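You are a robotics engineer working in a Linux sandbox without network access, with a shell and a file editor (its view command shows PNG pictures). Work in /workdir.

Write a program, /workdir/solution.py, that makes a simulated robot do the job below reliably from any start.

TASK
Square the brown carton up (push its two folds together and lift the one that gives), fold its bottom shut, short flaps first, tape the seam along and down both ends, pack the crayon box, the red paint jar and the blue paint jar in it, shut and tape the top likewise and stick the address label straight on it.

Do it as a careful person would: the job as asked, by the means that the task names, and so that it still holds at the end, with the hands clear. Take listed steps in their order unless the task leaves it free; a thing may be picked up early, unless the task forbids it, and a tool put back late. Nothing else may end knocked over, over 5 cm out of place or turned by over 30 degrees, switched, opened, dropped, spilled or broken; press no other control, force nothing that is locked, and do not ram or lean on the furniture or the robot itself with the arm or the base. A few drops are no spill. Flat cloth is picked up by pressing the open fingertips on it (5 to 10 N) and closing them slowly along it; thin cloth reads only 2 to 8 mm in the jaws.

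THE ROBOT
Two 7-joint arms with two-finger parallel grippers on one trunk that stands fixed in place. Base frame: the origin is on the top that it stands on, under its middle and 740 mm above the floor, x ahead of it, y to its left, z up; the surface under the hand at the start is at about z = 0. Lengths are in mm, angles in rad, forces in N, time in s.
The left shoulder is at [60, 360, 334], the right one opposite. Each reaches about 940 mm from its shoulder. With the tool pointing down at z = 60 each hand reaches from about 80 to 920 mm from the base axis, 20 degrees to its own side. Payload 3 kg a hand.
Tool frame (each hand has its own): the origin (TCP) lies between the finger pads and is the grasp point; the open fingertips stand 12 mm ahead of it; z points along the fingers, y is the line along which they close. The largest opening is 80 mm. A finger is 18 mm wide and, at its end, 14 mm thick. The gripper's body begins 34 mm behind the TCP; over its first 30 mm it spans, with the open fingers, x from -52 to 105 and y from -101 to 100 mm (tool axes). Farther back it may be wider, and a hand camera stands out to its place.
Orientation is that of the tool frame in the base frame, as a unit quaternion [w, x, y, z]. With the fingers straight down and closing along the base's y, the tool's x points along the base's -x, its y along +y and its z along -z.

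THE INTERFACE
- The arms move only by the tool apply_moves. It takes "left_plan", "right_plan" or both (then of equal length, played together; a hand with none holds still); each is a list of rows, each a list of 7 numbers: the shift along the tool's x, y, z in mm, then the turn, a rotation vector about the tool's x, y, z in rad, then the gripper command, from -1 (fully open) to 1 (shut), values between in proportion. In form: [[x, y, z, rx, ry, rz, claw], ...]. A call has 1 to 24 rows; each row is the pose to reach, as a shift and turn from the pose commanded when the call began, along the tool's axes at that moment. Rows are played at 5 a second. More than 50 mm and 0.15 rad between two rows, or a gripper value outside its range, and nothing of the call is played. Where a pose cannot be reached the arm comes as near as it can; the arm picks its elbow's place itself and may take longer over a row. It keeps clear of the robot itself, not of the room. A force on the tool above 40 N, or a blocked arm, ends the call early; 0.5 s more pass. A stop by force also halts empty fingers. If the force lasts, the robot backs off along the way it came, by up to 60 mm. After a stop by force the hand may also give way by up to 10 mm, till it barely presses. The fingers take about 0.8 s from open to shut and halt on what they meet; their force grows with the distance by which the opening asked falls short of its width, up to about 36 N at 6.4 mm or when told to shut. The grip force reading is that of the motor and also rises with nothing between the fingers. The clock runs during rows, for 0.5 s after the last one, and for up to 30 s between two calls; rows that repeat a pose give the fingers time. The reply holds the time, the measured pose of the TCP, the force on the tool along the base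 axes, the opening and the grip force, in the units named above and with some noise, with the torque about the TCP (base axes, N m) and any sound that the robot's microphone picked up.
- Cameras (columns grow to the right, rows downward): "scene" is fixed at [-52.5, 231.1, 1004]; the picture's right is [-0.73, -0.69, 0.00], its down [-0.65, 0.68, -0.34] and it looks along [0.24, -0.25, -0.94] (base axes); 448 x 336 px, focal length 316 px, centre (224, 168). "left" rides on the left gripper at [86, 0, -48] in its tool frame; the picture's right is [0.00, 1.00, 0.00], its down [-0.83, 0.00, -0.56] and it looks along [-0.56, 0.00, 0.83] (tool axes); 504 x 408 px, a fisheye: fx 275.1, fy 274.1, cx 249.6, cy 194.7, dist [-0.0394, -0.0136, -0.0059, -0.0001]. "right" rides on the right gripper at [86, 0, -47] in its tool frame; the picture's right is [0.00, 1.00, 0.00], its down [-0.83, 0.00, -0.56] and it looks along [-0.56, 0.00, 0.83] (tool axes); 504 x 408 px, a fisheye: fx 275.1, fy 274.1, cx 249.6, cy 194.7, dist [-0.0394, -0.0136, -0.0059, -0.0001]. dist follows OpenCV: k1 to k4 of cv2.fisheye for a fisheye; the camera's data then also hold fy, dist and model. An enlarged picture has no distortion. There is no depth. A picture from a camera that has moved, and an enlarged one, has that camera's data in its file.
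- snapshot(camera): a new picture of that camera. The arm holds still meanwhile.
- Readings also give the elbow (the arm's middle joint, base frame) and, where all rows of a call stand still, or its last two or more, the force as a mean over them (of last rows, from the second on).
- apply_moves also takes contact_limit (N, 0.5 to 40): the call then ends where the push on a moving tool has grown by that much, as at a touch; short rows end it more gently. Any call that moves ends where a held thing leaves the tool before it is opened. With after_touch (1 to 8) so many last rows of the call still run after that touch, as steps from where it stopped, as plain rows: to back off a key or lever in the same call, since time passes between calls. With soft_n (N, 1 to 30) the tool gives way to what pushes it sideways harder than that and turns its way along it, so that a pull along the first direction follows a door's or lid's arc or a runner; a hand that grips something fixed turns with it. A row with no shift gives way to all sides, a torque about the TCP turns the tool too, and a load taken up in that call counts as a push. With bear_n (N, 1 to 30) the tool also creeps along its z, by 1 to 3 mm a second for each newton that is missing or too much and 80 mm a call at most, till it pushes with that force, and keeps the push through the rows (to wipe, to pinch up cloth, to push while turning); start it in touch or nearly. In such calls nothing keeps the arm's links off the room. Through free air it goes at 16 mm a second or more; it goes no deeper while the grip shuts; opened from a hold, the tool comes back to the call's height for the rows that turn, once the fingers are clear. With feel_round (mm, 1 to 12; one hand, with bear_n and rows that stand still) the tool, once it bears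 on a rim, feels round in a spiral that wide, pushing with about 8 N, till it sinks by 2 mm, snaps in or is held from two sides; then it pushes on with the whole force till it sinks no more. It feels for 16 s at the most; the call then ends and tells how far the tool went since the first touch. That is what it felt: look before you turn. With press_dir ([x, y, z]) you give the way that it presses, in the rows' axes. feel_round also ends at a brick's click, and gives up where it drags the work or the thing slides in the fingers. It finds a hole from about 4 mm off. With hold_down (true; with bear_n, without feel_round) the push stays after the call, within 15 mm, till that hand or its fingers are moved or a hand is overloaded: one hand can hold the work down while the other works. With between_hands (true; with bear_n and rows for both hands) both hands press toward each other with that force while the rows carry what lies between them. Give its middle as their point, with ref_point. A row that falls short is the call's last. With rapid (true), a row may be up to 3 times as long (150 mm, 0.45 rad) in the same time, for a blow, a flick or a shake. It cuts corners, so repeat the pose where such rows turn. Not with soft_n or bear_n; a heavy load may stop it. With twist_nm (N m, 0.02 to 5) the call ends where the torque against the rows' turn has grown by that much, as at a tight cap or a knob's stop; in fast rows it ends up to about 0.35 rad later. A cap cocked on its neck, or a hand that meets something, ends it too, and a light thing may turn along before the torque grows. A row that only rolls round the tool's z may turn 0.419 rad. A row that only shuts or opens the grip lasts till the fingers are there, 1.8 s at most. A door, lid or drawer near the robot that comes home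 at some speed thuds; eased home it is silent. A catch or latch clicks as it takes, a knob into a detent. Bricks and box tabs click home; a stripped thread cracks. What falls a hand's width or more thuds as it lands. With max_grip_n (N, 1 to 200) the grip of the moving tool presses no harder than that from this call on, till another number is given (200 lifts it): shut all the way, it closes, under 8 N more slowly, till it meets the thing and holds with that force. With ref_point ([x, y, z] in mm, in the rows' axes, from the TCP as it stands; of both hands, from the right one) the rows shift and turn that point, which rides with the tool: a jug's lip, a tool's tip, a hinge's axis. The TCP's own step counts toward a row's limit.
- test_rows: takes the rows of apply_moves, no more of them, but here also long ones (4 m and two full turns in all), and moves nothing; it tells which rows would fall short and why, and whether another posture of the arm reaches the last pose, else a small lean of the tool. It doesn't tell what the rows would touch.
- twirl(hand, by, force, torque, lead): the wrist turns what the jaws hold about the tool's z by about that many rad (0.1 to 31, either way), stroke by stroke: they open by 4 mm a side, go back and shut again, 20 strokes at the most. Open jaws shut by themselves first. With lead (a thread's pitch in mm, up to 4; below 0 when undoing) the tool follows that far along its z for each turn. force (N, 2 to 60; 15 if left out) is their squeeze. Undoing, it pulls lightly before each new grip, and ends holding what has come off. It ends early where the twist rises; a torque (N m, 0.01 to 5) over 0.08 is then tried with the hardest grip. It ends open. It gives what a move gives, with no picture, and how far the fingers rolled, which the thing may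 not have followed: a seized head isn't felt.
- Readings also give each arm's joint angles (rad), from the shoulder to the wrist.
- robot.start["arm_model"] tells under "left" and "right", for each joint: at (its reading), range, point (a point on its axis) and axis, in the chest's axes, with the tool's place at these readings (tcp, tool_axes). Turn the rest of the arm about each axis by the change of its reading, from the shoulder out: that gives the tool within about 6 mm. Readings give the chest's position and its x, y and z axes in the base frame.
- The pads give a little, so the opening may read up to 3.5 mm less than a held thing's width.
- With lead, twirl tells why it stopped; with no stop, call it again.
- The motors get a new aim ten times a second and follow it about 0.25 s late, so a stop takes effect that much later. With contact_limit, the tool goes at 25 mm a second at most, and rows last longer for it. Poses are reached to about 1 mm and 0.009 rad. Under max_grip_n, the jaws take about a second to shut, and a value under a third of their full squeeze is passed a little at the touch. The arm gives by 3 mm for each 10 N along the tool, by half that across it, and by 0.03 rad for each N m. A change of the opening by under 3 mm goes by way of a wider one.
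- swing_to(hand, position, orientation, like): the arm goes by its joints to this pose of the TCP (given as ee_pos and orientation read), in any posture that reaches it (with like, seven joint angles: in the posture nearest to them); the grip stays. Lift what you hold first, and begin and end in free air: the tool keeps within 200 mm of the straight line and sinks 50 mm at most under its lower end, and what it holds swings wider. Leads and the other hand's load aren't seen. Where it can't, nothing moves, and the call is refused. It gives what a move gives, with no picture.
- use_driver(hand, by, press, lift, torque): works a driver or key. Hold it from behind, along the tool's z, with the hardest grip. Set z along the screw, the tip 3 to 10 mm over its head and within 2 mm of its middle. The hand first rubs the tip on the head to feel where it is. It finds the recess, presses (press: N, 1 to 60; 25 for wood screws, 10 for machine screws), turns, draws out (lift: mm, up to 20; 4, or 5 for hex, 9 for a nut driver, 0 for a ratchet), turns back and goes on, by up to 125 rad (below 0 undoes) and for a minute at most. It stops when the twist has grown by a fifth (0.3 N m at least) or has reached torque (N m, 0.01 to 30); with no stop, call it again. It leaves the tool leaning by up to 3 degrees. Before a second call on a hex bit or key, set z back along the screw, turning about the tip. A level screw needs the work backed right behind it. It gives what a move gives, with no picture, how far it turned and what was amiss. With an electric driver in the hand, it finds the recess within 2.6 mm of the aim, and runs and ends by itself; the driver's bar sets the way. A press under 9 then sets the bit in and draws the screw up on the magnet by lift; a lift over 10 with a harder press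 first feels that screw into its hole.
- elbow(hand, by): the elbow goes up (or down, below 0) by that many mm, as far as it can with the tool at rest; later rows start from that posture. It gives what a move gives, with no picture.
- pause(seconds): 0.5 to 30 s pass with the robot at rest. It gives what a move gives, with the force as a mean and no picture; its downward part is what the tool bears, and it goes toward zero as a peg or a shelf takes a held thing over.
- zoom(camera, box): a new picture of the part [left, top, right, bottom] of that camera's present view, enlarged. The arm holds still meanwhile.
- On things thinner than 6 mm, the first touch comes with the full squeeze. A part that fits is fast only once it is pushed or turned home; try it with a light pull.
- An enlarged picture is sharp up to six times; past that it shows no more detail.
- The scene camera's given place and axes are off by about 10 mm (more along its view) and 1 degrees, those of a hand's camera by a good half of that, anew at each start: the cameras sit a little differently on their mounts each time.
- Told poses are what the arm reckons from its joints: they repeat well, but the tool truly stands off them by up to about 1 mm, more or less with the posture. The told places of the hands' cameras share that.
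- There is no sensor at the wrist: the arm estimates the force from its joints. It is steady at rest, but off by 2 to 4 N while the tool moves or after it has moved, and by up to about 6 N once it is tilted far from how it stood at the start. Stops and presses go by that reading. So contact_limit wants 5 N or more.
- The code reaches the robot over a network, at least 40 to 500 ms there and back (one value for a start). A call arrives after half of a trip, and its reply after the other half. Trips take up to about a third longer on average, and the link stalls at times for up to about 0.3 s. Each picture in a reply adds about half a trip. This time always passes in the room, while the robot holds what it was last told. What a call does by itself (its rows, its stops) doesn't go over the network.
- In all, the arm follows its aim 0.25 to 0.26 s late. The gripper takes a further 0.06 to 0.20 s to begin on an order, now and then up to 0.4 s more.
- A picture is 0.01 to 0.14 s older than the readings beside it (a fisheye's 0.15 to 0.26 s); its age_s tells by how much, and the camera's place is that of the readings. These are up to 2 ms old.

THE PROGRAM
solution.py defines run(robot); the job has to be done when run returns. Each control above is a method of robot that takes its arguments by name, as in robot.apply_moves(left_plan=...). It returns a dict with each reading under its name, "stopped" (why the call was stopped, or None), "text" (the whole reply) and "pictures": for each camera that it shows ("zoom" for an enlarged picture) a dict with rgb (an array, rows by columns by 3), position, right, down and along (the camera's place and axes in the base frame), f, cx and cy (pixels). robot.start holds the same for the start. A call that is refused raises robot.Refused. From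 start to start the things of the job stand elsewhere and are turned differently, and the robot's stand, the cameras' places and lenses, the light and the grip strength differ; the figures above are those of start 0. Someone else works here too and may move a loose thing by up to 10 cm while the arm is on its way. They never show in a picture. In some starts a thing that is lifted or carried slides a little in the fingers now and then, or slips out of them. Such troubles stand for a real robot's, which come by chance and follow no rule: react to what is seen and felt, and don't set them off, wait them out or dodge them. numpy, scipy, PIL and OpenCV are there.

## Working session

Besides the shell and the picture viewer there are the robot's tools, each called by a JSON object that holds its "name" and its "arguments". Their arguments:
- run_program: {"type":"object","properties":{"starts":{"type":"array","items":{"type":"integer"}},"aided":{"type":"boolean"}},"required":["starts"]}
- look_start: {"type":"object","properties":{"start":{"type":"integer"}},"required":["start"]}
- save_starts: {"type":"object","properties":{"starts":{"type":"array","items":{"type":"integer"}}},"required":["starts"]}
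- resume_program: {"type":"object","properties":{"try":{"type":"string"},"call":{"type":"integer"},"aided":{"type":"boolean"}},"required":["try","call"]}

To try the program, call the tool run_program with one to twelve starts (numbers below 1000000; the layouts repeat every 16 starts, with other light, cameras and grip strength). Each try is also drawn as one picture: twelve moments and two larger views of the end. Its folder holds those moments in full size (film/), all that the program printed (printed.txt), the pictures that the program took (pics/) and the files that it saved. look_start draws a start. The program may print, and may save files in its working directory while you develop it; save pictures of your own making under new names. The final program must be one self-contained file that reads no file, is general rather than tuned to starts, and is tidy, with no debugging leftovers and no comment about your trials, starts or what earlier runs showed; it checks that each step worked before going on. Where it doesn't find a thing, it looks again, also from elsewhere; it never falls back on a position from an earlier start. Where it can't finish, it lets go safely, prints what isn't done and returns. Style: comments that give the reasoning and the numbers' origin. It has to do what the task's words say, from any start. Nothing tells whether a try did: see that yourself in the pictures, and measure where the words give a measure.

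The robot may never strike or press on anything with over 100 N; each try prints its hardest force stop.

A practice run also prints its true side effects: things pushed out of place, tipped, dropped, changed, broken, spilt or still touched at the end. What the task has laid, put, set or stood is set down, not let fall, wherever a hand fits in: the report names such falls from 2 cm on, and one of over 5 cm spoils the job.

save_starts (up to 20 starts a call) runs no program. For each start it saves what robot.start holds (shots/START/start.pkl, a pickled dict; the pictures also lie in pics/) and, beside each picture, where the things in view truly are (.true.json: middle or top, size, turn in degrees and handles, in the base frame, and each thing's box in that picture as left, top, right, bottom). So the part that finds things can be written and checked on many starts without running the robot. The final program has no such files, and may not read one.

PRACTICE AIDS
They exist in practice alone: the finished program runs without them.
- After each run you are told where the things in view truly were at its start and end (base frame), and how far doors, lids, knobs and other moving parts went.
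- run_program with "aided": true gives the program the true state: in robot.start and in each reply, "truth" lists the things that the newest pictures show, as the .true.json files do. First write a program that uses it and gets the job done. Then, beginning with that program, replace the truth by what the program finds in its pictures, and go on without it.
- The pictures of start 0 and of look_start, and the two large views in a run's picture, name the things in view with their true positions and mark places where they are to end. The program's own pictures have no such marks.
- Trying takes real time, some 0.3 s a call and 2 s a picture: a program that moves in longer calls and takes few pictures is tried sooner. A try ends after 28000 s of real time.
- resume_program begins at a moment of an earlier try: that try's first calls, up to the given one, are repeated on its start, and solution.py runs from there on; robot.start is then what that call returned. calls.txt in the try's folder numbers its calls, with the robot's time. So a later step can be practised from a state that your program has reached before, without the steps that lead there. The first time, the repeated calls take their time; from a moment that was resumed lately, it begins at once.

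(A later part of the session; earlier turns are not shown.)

```bash
cd /workdir && ls && wc -l src/* t/*
```

```text
a.py
build.py
cam.py
last.sh
lib.py
mock.py
mont.py
pics
runs
s1.py
s2.py
s3.py
s4.py
s5.py
s6.py
s7.py
s8.py
s9.py
shots
solution.py
src
start0
t
tr.py
v
vw.py
ws.py
  151 src/a_geom.py
   91 src/b_kin.py
   20 src/base0.py
  295 src/c_motion.py
  116 src/d_view.py
   38 src/dev.py
  133 t/common.py
   39 t/e1.py
   21 t/e10.py
   21 t/e11.py
   32 t/e12.py
   27 t/e13.py
   16 t/e14.py
   14 t/e15.py
    5 t/e16.py
    8 t/e17.py
   14 t/e18.py
   18 t/e19.py
   28 t/e2.py
   15 t/e20.py
   25 t/e21.py
    5 t/e22.py
   25 t/e23.py
   28 t/e24.py
   20 t/e25.py
   13 t/e3.py
   33 t/e4.py
   21 t/e5.py
   15 t/e6.py
   19 t/e7.py
   31 t/e8.py
    7 t/e9.py
   85 t/steps.py
 1429 total
```

```bash
cd /workdir && cat src/a_geom.py src/b_kin.py
```

```text
import collections
import itertools

import cv2
import numpy as np
from scipy.optimize import least_squares
from scipy.spatial.transform import Rotation

X, Y, Z = np.eye(3)
DEG = np.pi / 180
OTHER = {"left": "right", "right": "left"}


class Failed(Exception):
    """A step that could not be done; its text says which and why."""


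# ------------------------------------------------------------------ geometry
# Poses are 4x4 matrices in the base frame, lengths mm, angles rad.

def vec(*v):
    return np.array(v, float)


def unit(v):
    v = np.asarray(v, float)
    return v / np.linalg.norm(v, axis=-1, keepdims=True)


def norm(v):
    return np.linalg.norm(v, axis=-1)


def wrap(a, period=2 * np.pi):
    return (a + period / 2) % period - period / 2


def turn(axis, angle):
    return Rotation.from_rotvec(np.asarray(axis, float) * angle).as_matrix()


def rotvec(R):
    return Rotation.from_matrix(R).as_rotvec()


def pose(p=(0, 0, 0), R=None):
    T = np.eye(4)
    T[:3, 3] = p
    if R is not None:
        T[:3, :3] = R
    return T


def flat_pose(x, y, yaw, z=0.0):
    return pose((x, y, z), turn(Z, yaw))


def yaw_of(T):
    return np.arctan2(T[1, 0], T[0, 0])


def inv(T):
    return pose(-T[:3, :3].T @ T[:3, 3], T[:3, :3].T)


def at(T, p):
    """The point(s) p of frame T, in the base frame."""
    return np.asarray(p, float) @ T[:3, :3].T + T[:3, 3]


def moved(T, d):
    return pose(T[:3, 3] + d, T[:3, :3])


def about(point, axis, angle):
    """The rigid turn about a line."""
    R = turn(axis, angle)
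    return pose(point - R @ point, R)


def axes(z, x=None, y=None):
    """Right-handed axes with this z, and x (or y) as near to the given one as it can be."""
    z = unit(z)
    if x is None:
        x = np.cross(y, z)
    y = unit(np.cross(z, x))
    return np.column_stack([np.cross(y, z), y, z])


def placed(R, local, world):
    """The pose with axes R whose point `local` lies at `world`."""
    return pose(np.asarray(world, float) - R @ np.asarray(local, float), R)


def between(A, B, s):
    w = rotvec(B[:3, :3] @ A[:3, :3].T)
    return pose(A[:3, 3] + s * (B[:3, 3] - A[:3, 3]), turn(w, s) @ A[:3, :3])


def gap(A, B):
    """Distance and angle between two poses."""
    return norm(A[:3, 3] - B[:3, 3]), norm(rotvec(A[:3, :3].T @ B[:3, :3]))


def steps_between(A, B, mm, rad):
    d, a = gap(A, B)
    return max(1, int(np.ceil(max(d / mm, a / rad) - 1e-6)))


def densify(poses, mm, rad):
    out = [poses[0]]
    for A, B in zip(poses, poses[1:]):
        n = steps_between(A, B, mm, rad)
        out += [between(A, B, k / n) for k in range(1, n + 1)]
    return out


class Block:
    """A box-shaped obstacle, given by its bounds in frame T."""

    def __init__(self, T, low, high):
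        low, high = vec(*low), vec(*high)
        self.R, self.centre, self.half = T[:3, :3], at(T, (low + high) / 2), (high - low) / 2

    def distance(self, p):
        d = np.abs((p - self.centre) @ self.R) - self.half
        return norm(np.maximum(d, 0)) + np.minimum(d.max(-1), 0)


class Post:
    """An upright cylinder that stands on the table."""

    def __init__(self, xy, radius, top):
        self.xy, self.radius, self.top = vec(*xy[:2]), radius, top

    def distance(self, p):
        d = np.stack([norm(p[..., :2] - self.xy) - self.radius, p[..., 2] - self.top], -1)
        return norm(np.maximum(d, 0)) + np.minimum(d.max(-1), 0)


class Balls:
    """A set of spheres: an arm, as the other arm sees it."""

    def __init__(self, centres, radii):
        self.centres, self.radii = centres, radii

    def distance(self, p):
        d2 = (p ** 2).sum(-1)[..., None] - 2 * p @ self.centres.T + (self.centres ** 2).sum(-1)
        return (np.sqrt(np.maximum(d2, 0)) - self.radii).min(-1)


# ------------------------------------------------------------------ the arm's shape and joints

def hand_balls():
    """The gripper without its fingers as spheres (x, y, z, r) in the tool frame. The outer
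    bounds are the stated ones; the parts within them were measured in pictures of the hand."""
    body = [(0, y, z, 21) for y in np.linspace(-81, 81, 9) for z in (-54, -78)]
    corners = [(x, y, -42, 9) for x in (-9, 9) for y in (-93, 93)]
    back_box = [(-37, y, z, 17) for y in (-6, 6) for z in (-58, -74)]
    camera = [(89, 0, -52, 19), (66, 0, -66, 10), (46, 0, -76, 12)]
    flange = [(0, 0, -92, 34), (0, 0, -135, 48)]
    plug_and_grip = [(0, y, -120, 24) for y in (-68, 68)]
    return np.array(body + corners + back_box + camera + flange + plug_and_grip, float)


class Chain:
    """One arm's kinematics from robot.start["arm_model"]; works on many postures at once."""

    def __init__(self, model, chest):
        self.q0 = vec(*model["at"])
        self.low, self.high = np.array(model["range"]).T
        self.point = at(chest, model["point"])
        self.axis = unit(np.array(model["axis"]) @ chest[:3, :3].T)
        tool_axes = Rotation.from_matrix(np.array(model["tool_axes"]).T).as_matrix()
        self.tool = chest @ pose(model["tcp"], tool_axes)
        self.cross = np.array([np.cross(a, np.eye(3)).T for a in self.axis])
        self.shoulder = self.point[1]
        # Links as spheres: tubes of 60 mm radius, joint housings 65 mm to either side. The arms
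        # mirror each other: the forearm's thin half runs on the side toward the other arm.
        p, a = self.point, self.axis
        upper, fore = unit(p[2] - p[1]), a[4] * np.sign(a[4] @ (p[4] - p[3]))
        back = -self.tool[:3, 2]
        at_elbow, at_wrist = -np.sign(self.shoulder[1]) * a[[3, 5]]
        balls = [(0, p[1] + s * a[1], 64) for s in (-65, 0, 65)]
        balls += [(0, p[1] - s * Z, 62) for s in (80, 150)]
        balls += [(1, p[1] + s * upper, 60) for s in (110, 170, 225)]
        balls += [(2, (p[2] + p[3]) / 2 - 40 * upper + 35 * at_elbow, 60)]
        balls += [(2, p[3] + s * at_elbow, 58) for s in (-55, 0, 55)]
        balls += [(3, (p[3] + p[4]) / 2 - 152 * fore - 35 * at_elbow, 60)]
        balls += [(4, p[4] - s * fore, 58) for s in (300, 250, 200)]
        balls += [(4, p[4] - s * fore + d * at_wrist, r) for s, d, r in ((140, 55, 42), (75, 80, 40), (0, 80, 54))]
        balls += [(5, p[4] + 10 * at_wrist, 56)]
        balls += [(5, p[6] + s * back, 48) for s in (70, 110, 145)]
        self.link = np.array([b[0] for b in balls])
        self.centre = np.array([b[1] for b in balls])
        self.radius = np.array([b[2] for b in balls], float)

    def links(self, Q):
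        """Turn (n,7,3,3) and shift (n,7,3) of each link from the model's posture."""
        d = np.atleast_2d(Q) - self.q0
        s, c = np.sin(d)[..., None, None], np.cos(d)[..., None, None]
        own = np.eye(3) + s * self.cross + (1 - c) * (self.cross @ self.cross)
        shift = self.point - (own @ self.point[..., None])[..., 0]
        R, t = own.copy(), shift.copy()
        for j in range(1, 7):
            R[:, j] = R[:, j - 1] @ own[:, j]
            t[:, j] = t[:, j - 1] + (R[:, j - 1] @ shift[:, j, :, None])[..., 0]
        return R, t

    def tools(self, R, t):
        return R[:, 6] @ self.tool[:3, :3], R[:, 6] @ self.tool[:3, 3] + t[:, 6]

    def tool_pose(self, q):
        Rt, pt = self.tools(*self.links(q))
        return pose(pt[0], Rt[0])

    def solve(self, Q, T, rounds):
        """Least joint change from each posture in Q to the pose T; also the error left, in mm
        (a radian counts as 300 mm)."""
        Q = np.atleast_2d(Q).copy()
        for k in range(rounds + 1):
            R, t = self.links(Q)
            Rt, pt = self.tools(R, t)
            e = np.hstack([T[:3, 3] - pt, 300 * rotvec(T[:3, :3] @ Rt.transpose(0, 2, 1))])
            if k == rounds or np.abs(e).max() < 0.05:
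                return Q, norm(e)
            a = (R @ self.axis[..., None])[..., 0]
            p = (R @ self.point[..., None])[..., 0] + t
            J = np.concatenate([np.cross(a, pt[:, None] - p), 300 * a], -1)
            step = (J @ np.linalg.solve(J.transpose(0, 2, 1) @ J + 25 * np.eye(6), e[..., None]))[..., 0]
            step *= np.minimum(1, 0.5 / (np.abs(step).max(1, keepdims=True) + 1e-9))
            Q = np.clip(Q + step, self.low, self.high)

    def balls(self, Q, on_tool):
        """Centres (n,m,3) and radii of the links' spheres, followed by those on the tool."""
        R, t = self.links(Q)
        Rt, pt = self.tools(R, t)
        arm = (R[:, self.link] @ self.centre[..., None])[..., 0] + t[:, self.link]
        hand = on_tool[:, :3] @ Rt.transpose(0, 2, 1) + pt[:, None]
        return np.concatenate([arm, hand], 1), np.concatenate([self.radius, on_tool[:, 3]])
```

```bash
cd /workdir && cat src/c_motion.py src/d_view.py src/dev.py build.py
```

```text
class Arm:
    """What is known of one arm: its latest readings and the pose and opening last ordered."""

    def __init__(self, name, start):
        chest = pose(start["chest position"], np.array(start["chest axes"]).T)
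        self.name, self.chain = name, Chain(start["arm_model"][name], chest)
        self.read(start)
        self.aim, self.opening = self.T.copy(), min(self.width, 80.0)
        self.load = np.zeros((0, 4))    # what it holds, as spheres in the tool frame

    def read(self, reply):
        def get(key):
            return np.array(reply[f"{self.name}_{key}"], float)
        self.T = pose(get("ee_pos"), Rotation.from_quat(np.roll(get("orientation"), -1)).as_matrix())
        self.q, self.force, self.moment = get("joint angles"), get("ft_force"), get("moment")
        self.width = float(get("grip_width"))

    def on_tool(self, opening=None, fingers=True, load=None):
        """Spheres that ride on the tool. A finger is 14 mm thick at its end and 26 at its root."""
        half = (self.opening if opening is None else opening) / 2
        tips = [(0, s * (half + y), z, r) for s in (-1, 1)
                for y, z, r in ((7, 3, 10), (10, -12, 11), (17, -27, 13))]
        return np.vstack([HAND_BALLS] + [tips] * fingers + [self.load if load is None else load])

    def as_obstacle(self, q=None):
        centres, radii = self.chain.balls(self.q if q is None else q, self.on_tool())
        return Balls(centres[0], radii)


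HAND_BALLS = hand_balls()
NO_LOAD = np.zeros((0, 4))
Way = collections.namedtuple("Way", "merit margin track path")


def poses_of(path):
    return [step[0] if isinstance(step, tuple) else step for step in path]


class Motion:
    """Moves both arms among the known obstacles."""

    def __init__(self, robot):
        self.robot = robot
        self.arm = {hand: Arm(hand, robot.start) for hand in OTHER}
        self.reply = robot.start
        self.random = np.random.default_rng(0)
        self.things = {}                # name -> list of obstacles
        # The robot's own fixed parts: the camera mast (it leans back by 1 in 4), its foot and
        # bracket, and the arms' feet.
        heights = np.arange(100, 1150, 35.0)
        mast = np.column_stack([np.maximum(25 - heights / 4, -165), 0 * heights, heights])
        self.frame = [Balls(mast, np.where(heights > 850, 100.0, 24.0)), Post((0, 0), 50, 90),
                      Block(pose(), (-150, -32, 75), (72, 32, 112))]
        for arm in self.arm.values():
            foot = arm.chain.shoulder * (1, 1, 0)
            self.frame += [Post(foot, 74, 140), Block(pose(foot), (-155, -95, 0), (-35, 95, 90))]

    # -------------------------------------------------------------- planning

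    def clearance(self, hand, Q, skip=(), extra=(), other=True, **tool):
        """Least distance (mm) of each posture from the table, the robot and the things."""
        arm = self.arm[hand]
        P, r = arm.chain.balls(Q, arm.on_tool(**tool))
        near_shoulder, beyond_elbow = 8, 17     # counts of Chain's spheres, from the foot out
        own = norm(P[:, beyond_elbow:, None] - P[:, None, :near_shoulder])
        least = (own - r[beyond_elbow:, None] - r[:near_shoulder]).min((1, 2))
        P, r = P[:, near_shoulder - 2:], r[near_shoulder - 2:]
        shapes = self.frame + list(extra) + [self.arm[OTHER[hand]].as_obstacle()] * other
        shapes += [s for name, parts in self.things.items() if name not in skip for s in parts]
        free = P[..., 2]
        for shape in shapes:
            free = np.minimum(free, shape.distance(P))
        return np.minimum(least, (free - r).min(1))

    def postures(self, hand, path, seeds=None, **how):
        """Ways for the arm to follow a path of tool poses, best first: their joint tracks
        (n, steps, 7), margins and merits. A margin is the least clearance in mm, and no more
        than 100 mm for each radian left to a joint's stop."""
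        arm = self.arm[hand]
        chain = arm.chain
        if seeds is None:
            seeds = np.vstack([arm.q, chain.q0, self.random.uniform(chain.low, chain.high, (70, 7))])
        Q, error = chain.solve(seeds, path[0], 40)
        tracks = Q[error < 0.5, None]
        for T in densify(path, 30, 0.15)[1:]:
            if len(tracks):
                Q, error = chain.solve(tracks[:, -1], T, 5)
                smooth = (error < 0.5) & (np.abs(Q - tracks[:, -1]).max(1) < 0.55)
                tracks = np.concatenate([tracks, Q[:, None]], 1)[smooth]
        if not len(tracks):
            return tracks, np.zeros(0), np.zeros(0)
        free = self.clearance(hand, tracks.reshape(-1, 7), **how).reshape(tracks.shape[:2])
        play = np.minimum(tracks - chain.low, chain.high - tracks).min((1, 2))
        margin = np.minimum(free.min(1), 100 * play)
        merit = (np.minimum(margin, 25) + 15 * np.minimum(play, 0.5)
                 - 1.5 * norm(tracks[:, 0] - arm.q) - 2 * np.abs(tracks[:, :, 2]).mean(1))
        order = np.argsort(-merit)
        return tracks[order], margin[order], merit[order]

    def margin(self, hand, path, **how):
        margins = self.postures(hand, path, **how)[1]
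        return margins[0] if len(margins) else -np.inf

    def route(self, hand, goal):
        """Postures from the present one to the goal with free straight ways between them
        (two random trees grown toward each other, then shortened)."""
        arm = self.arm[hand]
        ends = np.array([arm.q, goal])
        at_ends = self.clearance(hand, ends)

        def reach(a, b):
            """How much of the way from a to b is free: by 25 mm, or less close to a tight end."""
            s = np.linspace(0, 1, 2 + int(np.abs(b - a).max() / 0.04))
            Q = a + s[:, None] * (b - a)
            needed = np.minimum(25, (at_ends - 2 + 15 * norm(Q[:, None] - ends)).min(1))
            blocked = np.flatnonzero(self.clearance(hand, Q) < needed)
            return s[max(blocked[0] - 2, 0)] if len(blocked) else 1.0

        def grow(tree, target, stride):
            branch = min(tree, key=lambda b: norm(b[-1] - target))
            step = (target - branch[-1]) * min(1, stride / (norm(target - branch[-1]) + 1e-9))
            part = reach(branch[-1], branch[-1] + step)
            if part > 0:
                tree.append(branch + [branch[-1] + part * step])
            return part

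        if reach(*ends) == 1:
            return list(ends)
        trees = [[[ends[0]]], [[ends[1]]]]
        for k in range(1500):
            mine, theirs = trees[k % 2], trees[1 - k % 2]
            middle = ends[0] + self.random.uniform() * (ends[1] - ends[0])
            sample = middle + self.random.normal(0, min(0.3 + k / 200, 1.5), 7)
            sample = np.clip(sample, arm.chain.low + 0.1, arm.chain.high - 0.1)
            if grow(mine, sample, 0.9) > 0 and grow(theirs, mine[-1][-1], np.inf) == 1:
                break
        else:
            return None
        way = trees[0][-1] + trees[1][-1][-2::-1]
        for _ in range(3):
            way = [a + s * (b - a) for a, b in zip(way, way[1:]) for s in (0, 0.5)] + way[-1:]
            short, i = [way[0]], 0
            while i < len(way) - 1:
                i = next(j for j in range(len(way) - 1, i, -1) if j == i + 1 or reach(way[i], way[j]) == 1)
                short.append(way[i])
            way = short[::-1]
        return way[::-1]

    # -------------------------------------------------------------- moving

    def note(self, reply):
        self.reply = reply
        for arm in self.arm.values():
            arm.read(reply)
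        return reply["stopped"]

    def swing(self, hand, q, T=None):
        """Go to a posture by the joints, in pieces short enough that swing_to takes them straight."""
        arm = self.arm[hand]
        first = arm.q
        n = max(1, int(np.ceil(np.abs((q - first) * (1, 1, 1, 1, 0.7, 0.7, 0.3)).max() / 0.7)))
        for k in range(1, n + 1):
            like = first + (q - first) * k / n
            goal = T if k == n and T is not None else arm.chain.tool_pose(like)
            turned = np.roll(Rotation.from_matrix(goal[:3, :3]).as_quat(), 1)
            try:
                stopped = self.note(self.robot.swing_to(hand=hand, position=goal[:3, 3].tolist(),
                                                        orientation=turned.tolist(), like=like.tolist()))
            except self.robot.Refused as why:
                log("refused", hand, like, why)  #DEV
                return False
            arm.aim = arm.T.copy() if stopped else goal
            log("swing", hand, arm.T[:3, 3], "q", arm.q, "off", np.abs(arm.q - like).max(), stopped, level=1 if stopped or np.abs(arm.q - like).max() > 0.15 else 2)  #DEV
            if stopped or np.abs(arm.q - like).max() > 0.35:
                return False
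        return True

    def go_to(self, hand, q, T=None):
        """Go to a posture round the obstacles; tells whether the arm got there."""
        way = self.route(hand, q)
        return bool(way) and all(self.swing(hand, p) for p in way[1:-1]) and self.swing(hand, q, T)

    def choices(self, hand, paths, least=0.0, **how):
        """All ways to follow one of several paths that do the same work, best first."""
        ways = [Way(merit, margin, track, path) for path in paths
                for track, margin, merit in zip(*self.postures(hand, poses_of(path), **how))]
        log("choices", hand, len(ways), [round(w.margin) for w in sorted(ways, key=lambda w: -w.merit)[:4]], level=2 if any(w.margin > least + 5 for w in ways) else 1)  #DEV
        return sorted((w for w in ways if w.margin > least), key=lambda w: -w.merit)

    def travel(self, hand, *paths, **how):
        """Bring the hand through free air to the first pose of one of the paths, in a posture
        from which the rest of it can be followed, and give that path."""
        for attempt in range(6):
            ways = self.choices(hand, paths, **how)
            if ways:
                way = ways[attempt // 2 * 3 % len(ways)]
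                if self.go_to(hand, way.track[0], poses_of(way.path)[0]):
                    return way.path
        raise Failed(f"the {hand} hand found no way to {np.round(poses_of(paths[0])[0][:3, 3])}")

    def apart(self, left, right):
        """Least distance between the arms while they run along two tracks in step."""
        balls = []
        for arm, track in zip(self.arm.values(), (left, right)):
            steps = np.linspace(0, len(track) - 1, 9).round().astype(int)
            balls.append(arm.chain.balls(track[steps], arm.on_tool()))
        (A, a), (B, b) = balls
        return (norm(A[:, :, None] - B[:, None]) - a[:, None] - b).min()

    def travel_both(self, paths, **how):
        """Like travel, for work that the hands do together; `paths` holds each hand's choices."""
        for attempt in range(6):
            ways = [self.choices(hand, paths[hand], other=False, **how)[attempt // 3 * 2:][:10] for hand in OTHER]
            pairs = [(self.apart(a.track, b.track), a, b) for a, b in itertools.product(*ways)]
            pairs = [p for p in pairs if p[0] > 0]
            if not pairs:
                continue
            chosen = dict(zip(OTHER, max(pairs, key=lambda p: min(p[0], 30) + p[1].merit + p[2].merit)[1:]))
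            # The hand whose place is the freer of the other arm goes first.
            room = {"left": self.apart(chosen["left"].track[:1], self.arm["right"].q[None]),
                    "right": self.apart(self.arm["left"].q[None], chosen["right"].track[:1])}
            order = sorted(OTHER, key=room.get, reverse=True)
            if room[order[0]] < 25:
                self.park(order[1])
            if all(self.go_to(h, chosen[h].track[0], poses_of(chosen[h].path)[0]) for h in order):
                return {hand: way.path for hand, way in chosen.items()}
        raise Failed("the hands found no way to their work")

    def park(self, hand):
        """Hold the hand high in front of its own shoulder, out of the other's way."""
        side = 1 if hand == "left" else -1
        self.travel(hand, [pose((400, 480 * side, 400), axes(-Z, x=-X))])

    def follow(self, speed=150.0, spin=0.7, dwell=0, left=None, right=None, **options):
        """Lead the tools along their paths, in step with each other, at `speed` mm/s and `spin`
        rad/s at most. A path holds poses, or pairs of a pose and the jaws' opening. Gives why
        the robot stopped, or None."""
        paths = {}
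        for h, path in (("left", left), ("right", right)):
            if path is not None:
                paths[h] = [(self.arm[h].aim, self.arm[h].opening)]
                for step in path:
                    paths[h].append(step if isinstance(step, tuple) else (step, paths[h][-1][1]))
        rows = {h: [] for h in paths}
        for i in range(1, min(map(len, paths.values()))):
            n = max(steps_between(p[i - 1][0], p[i][0], speed / 5, spin / 5) for p in paths.values())
            for h, p in paths.items():
                (A, a), (B, b) = p[i - 1], p[i]
                rows[h] += [(between(A, B, k / n), a + (b - a) * k / n) for k in range(1, n + 1)]
        rows = {h: r + r[-1:] * dwell for h, r in rows.items()}
        for first in range(0, min(map(len, rows.values())), 24):
            plans = {}
            for h in rows:
                arm = self.arm[h]
                steps = [(inv(arm.aim) @ T, opening) for T, opening in rows[h][first:first + 24]]
                plans[h + "_plan"] = [[*S[:3, 3].tolist(), *rotvec(S[:3, :3]).tolist(),
                                       float(np.clip(1 - opening / 40, -1, 1))] for S, opening in steps]
                arm.aim, arm.opening = rows[h][first + len(steps) - 1]
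            stopped = self.note(self.robot.apply_moves(**plans, **options))
            for h in rows:
                arm = self.arm[h]
                log("rows", h, "t", self.reply["t"], arm.T[:3, 3], "err", arm.T[:3, 3] - arm.aim[:3, 3], gap(arm.T, arm.aim)[1], "F", arm.force, "w", arm.width, "q", arm.q, stopped, level=1 if stopped else 2)  #DEV
                off, askew = gap(arm.T, arm.aim)
                if not stopped and "bear_n" not in options and (off > 14 or askew > 0.12):
                    stopped = "the arm fell short"
                if stopped or "bear_n" in options:
                    arm.aim = arm.T.copy()
            if stopped:
                return stopped
        return None

    def move(self, hand, *path, **options):
        """Follow a path with one hand; a stop is a failure."""
        self.move_both(**{hand: path}, **options)

    def move_both(self, **options):
        stopped = self.follow(**options)
        if stopped:
            raise Failed(f"a move was stopped ({stopped})")

    def shift(self, hand, d, **options):
        self.move(hand, moved(self.arm[hand].aim, d), **options)

    def grip(self, hand, opening, **options):
        """Set the jaws' opening in mm; gives the opening that they came to."""
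        arm = self.arm[hand]
        if opening != arm.opening or options:
            arm.opening = float(opening)
            self.follow(**{hand: [arm.aim]}, **options)
        return arm.width

    def rest(self, seconds=0.5):
        self.note(self.robot.pause(seconds=seconds))


# ------------------------------------------------------------------ pictures

class View:
    """A picture with its camera. `fix` is the camera's true pose in its told frame."""

    def __init__(self, picture, fix=np.eye(4)):
        self.rgb = np.asarray(picture["rgb"], np.uint8)
        told_axes = np.array([picture["right"], picture["down"], picture["along"]], float).T
        self.told = pose(picture["position"], Rotation.from_matrix(told_axes).as_matrix())
        self.T = self.told @ fix
        self.f = vec(picture["f"], picture.get("fy", picture["f"]))
        self.centre = vec(picture["cx"], picture["cy"]) - 0.5     # pixel n spans n to n + 1
        self.dist = picture["dist"] if picture.get("model") == "fisheye" else None

    def bend(self, angle):
        return angle * np.polyval([*self.dist[::-1], 1], angle ** 2)

    def pixel(self, p):
        """Where points show; those behind the camera or outside the lens come out far off."""
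        c = (np.asarray(p, float) - self.T[:3, 3]) @ self.T[:3, :3]
        out = norm(c[..., :2]) + 1e-9
        angle = np.arctan2(out, c[..., 2])
        radius = np.tan(angle) if self.dist is None else self.bend(angle)
        return c[..., :2] * (np.where(angle < 1.05, radius, 99) / out)[..., None] * self.f + self.centre

    def own_ray(self, uv):
        n = (np.asarray(uv, float) - self.centre) / self.f
        if self.dist is not None:
            angles = np.linspace(0, 1.3, 400)
            radius = norm(n)[..., None] + 1e-9
            n = n * np.tan(np.interp(radius, self.bend(angles), angles)) / radius
        return unit(np.concatenate([n, np.ones_like(n[..., :1])], -1))

    def ray(self, uv):
        return self.own_ray(uv) @ self.T[:3, :3].T

    def on_level(self, uv, z):
        rays = self.ray(uv)
        return self.T[:3, 3] + rays * (z - self.T[2, 3]) / rays[..., 2:]

    def sees(self, p):
        uv = self.pixel(p)
        return ((uv > 2) & (uv < vec(*self.rgb.shape[1::-1]) - 3)).all(-1)

    def colour(self, p, image=None):
        """The picture's values at a grid (rows, columns, 3) of points."""
        image = self.rgb if image is None else image
        return cv2.remap(image.astype(np.float32), self.pixel(p).astype(np.float32), None, cv2.INTER_LINEAR)


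def grid(T, xs, ys):
    """Points of frame T's x-y plane, as (len(ys), len(xs), 3)."""
    x, y = np.meshgrid(xs, ys)
    return at(T, np.stack([x, y, 0 * x], -1))


def table_matches(a, b, points, shown_a, shown_b):
    """Marks on the table that two views share, as rays in each camera's own frame. Both views
    are redrawn as seen from above, where they differ by a small shift only."""
    def detail(view):
        grey = np.log(view.colour(points).mean(-1) + 10)
        return cv2.GaussianBlur(grey, (0, 0), 1.0) - cv2.GaussianBlur(grey, (0, 0), 6)

    half, reach = 11, 24        # a patch's half width, and the largest shift looked for, in cells
    one, two = detail(a), detail(b)
    both = cv2.erode((shown_a & shown_b).astype(np.uint8), np.ones((35, 35)))
    inner = np.zeros_like(both)
    inner[half + reach:-half - reach, half + reach:-half - reach] = 1
    corners = cv2.goodFeaturesToTrack(one, 400, 1e-4, 10, mask=both * inner, blockSize=9)
    along, across = points[0, 1] - points[0, 0], points[1, 0] - points[0, 0]
    pairs = []
    for u, v in [] if corners is None else corners.reshape(-1, 2).astype(int):
        def around(image, r):
            return image[v - r:v + r + 1, u - r:u + r + 1]
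        score = cv2.matchTemplate(around(two, half + reach), around(one, half), cv2.TM_CCOEFF_NORMED)
        j, i = np.unravel_index(score.argmax(), score.shape)
        if not (3 <= min(i, j) and max(i, j) <= 2 * reach - 3):
            continue
        rival = score.copy()
        rival[j - 3:j + 4, i - 3:i + 4] = 0
        if score[j, i] > max(0.75, rival.max() + 0.06):
            s = score[j - 1:j + 2, i - 1:i + 2]
            slope = vec(s[1, 2] - s[1, 0], s[2, 1] - s[0, 1]) / 2
            mixed = (s[2, 2] + s[0, 0] - s[0, 2] - s[2, 0]) / 4
            curve = [[s[1, 2] + s[1, 0] - 2 * s[1, 1], mixed], [mixed, s[2, 1] + s[0, 1] - 2 * s[1, 1]]]
            du, dv = vec(i, j) - reach - np.clip(np.linalg.pinv(curve) @ slope, -1, 1)
            pairs.append((points[v, u], points[v, u] + du * along + dv * across))
    pairs = np.reshape(pairs, (-1, 2, 3))
    return a.own_ray(a.pixel(pairs[:, 0])), b.own_ray(b.pixel(pairs[:, 1]))


def mount_error(matches):
    """How a hand camera truly sits, from marks that must lie at one place in all its views.
    A mark's height only shifts it along the line between the two cameras, so that part of the
    mismatch is weighed apart: marks on the table give both parts, others just one."""
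    def mismatch(x):
        fix, parts = pose(x[:3], turn(x[3:], DEG)), []
        for a, b, *rays in matches:
            places, slopes = [], []
            for view, own in zip((a, b), rays):
                T = view.told @ fix
                ray = own @ T[:3, :3].T
                slopes.append(ray[:, :2] / ray[:, 2:])
                places.append(T[:2, 3] - T[2, 3] * slopes[-1])
            d, way = places[0] - places[1], unit(slopes[0] - slopes[1])
            parts += [d[:, 0] * way[:, 1] - d[:, 1] * way[:, 0], (d * way).sum(1)]
        return np.concatenate(parts)

    x = np.zeros(6)
    spread = vec(5, 5, 5, 0.6, 0.6, 0.6)        # the stated size of the error, mm and degrees
    for scale in (6, 3, 1.5, 0.8, 0.5, 0.5, 0.5):
        weight = 1 / scale / (1 + (mismatch(x) / scale) ** 2)
        x = least_squares(lambda y: np.r_[weight * mismatch(y), y / spread], x).x
    return pose(x[:3], turn(x[3:], DEG)), int((np.abs(mismatch(x)) < 0.7).sum())


import pickle, json, os, time, traceback
np.set_printoptions(precision=2, suppress=True, linewidth=200)
_LOG = open('log.txt', 'a') if '/runs/' in os.getcwd() else None
_CALLS = [0]
def _fmt(x):
    if isinstance(x, np.ndarray):
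        return '[' + ' '.join(_fmt(v) for v in x) + ']'
    if isinstance(x, (float, np.floating)):
        return f'{x:.1f}' if abs(x) >= 10 else f'{x:.2f}'
    if isinstance(x, (list, tuple)): return '(' + ' '.join(_fmt(v) for v in x) + ')'
    return str(x).split('; the commanded')[0].replace('the force on the tool changed by as much as was asked','touch')
def log(*a, level=1):
    s = f'#{_CALLS[0]} ' + ' '.join(_fmt(x) for x in a)
    if _LOG: _LOG.write(('  ' if level > 1 else '') + s + '\n'); _LOG.flush()
    elif level < 2: print(s)
class Spy:
    """dev wrapper: counts calls, keeps truth, logs sounds"""
    def __init__(s, robot):
        s._r = robot; s.start = robot.start; s.Refused = robot.Refused; s.truth = {}
        s._take(robot.start)
    def _take(s, r):
        jars = []
        for t in r.get('truth') or []:
            t = dict(t); t.pop('box', None); t['call'] = _CALLS[0]
            if t['name'] == 'paint jar': jars.append(t)
            s.truth[t['name']] = t
        if jars: s.truth['jars'] = jars
    def __getattr__(s, n):
        f = getattr(s._r, n)
        def g(**k):
            r = f(**k)
            if n != 'test_rows': _CALLS[0] += 1
            s._take(r)
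            for line in r.get('text', '').split('\n'):
                if line and n != 'test_rows' and not line.startswith(('t:', 'stopped', 'stops so far', 'left_', 'right_', 'chest', 'left joints', 'right joints', 'pictures')): log('TEXT', line[:300], level=2 if n in ('zoom', 'snapshot') else 1)
            return r
        return g
MOCK = False
import sys,glob,re
# build.py test.py  -> dev solution ; build.py final -> tidy solution
parts=[open(f).read() for f in sorted(glob.glob('/workdir/src/[a-z]_*.py'))]
body=''.join(parts)
if sys.argv[1]=='final':
    body=''.join(l for l in body.splitlines(True) if '#DEV' not in l).rstrip()+'\n'
    open('/workdir/solution.py','w').write(body)
else:
    dev=open('/workdir/src/dev.py').read()
    open('/workdir/lib.py','w').write(body+dev)
    open('/workdir/solution.py','w').write(body+dev+''.join(open(f).read() for f in sys.argv[1:]))
compile(open('/workdir/solution.py').read(),'solution.py','exec')
```

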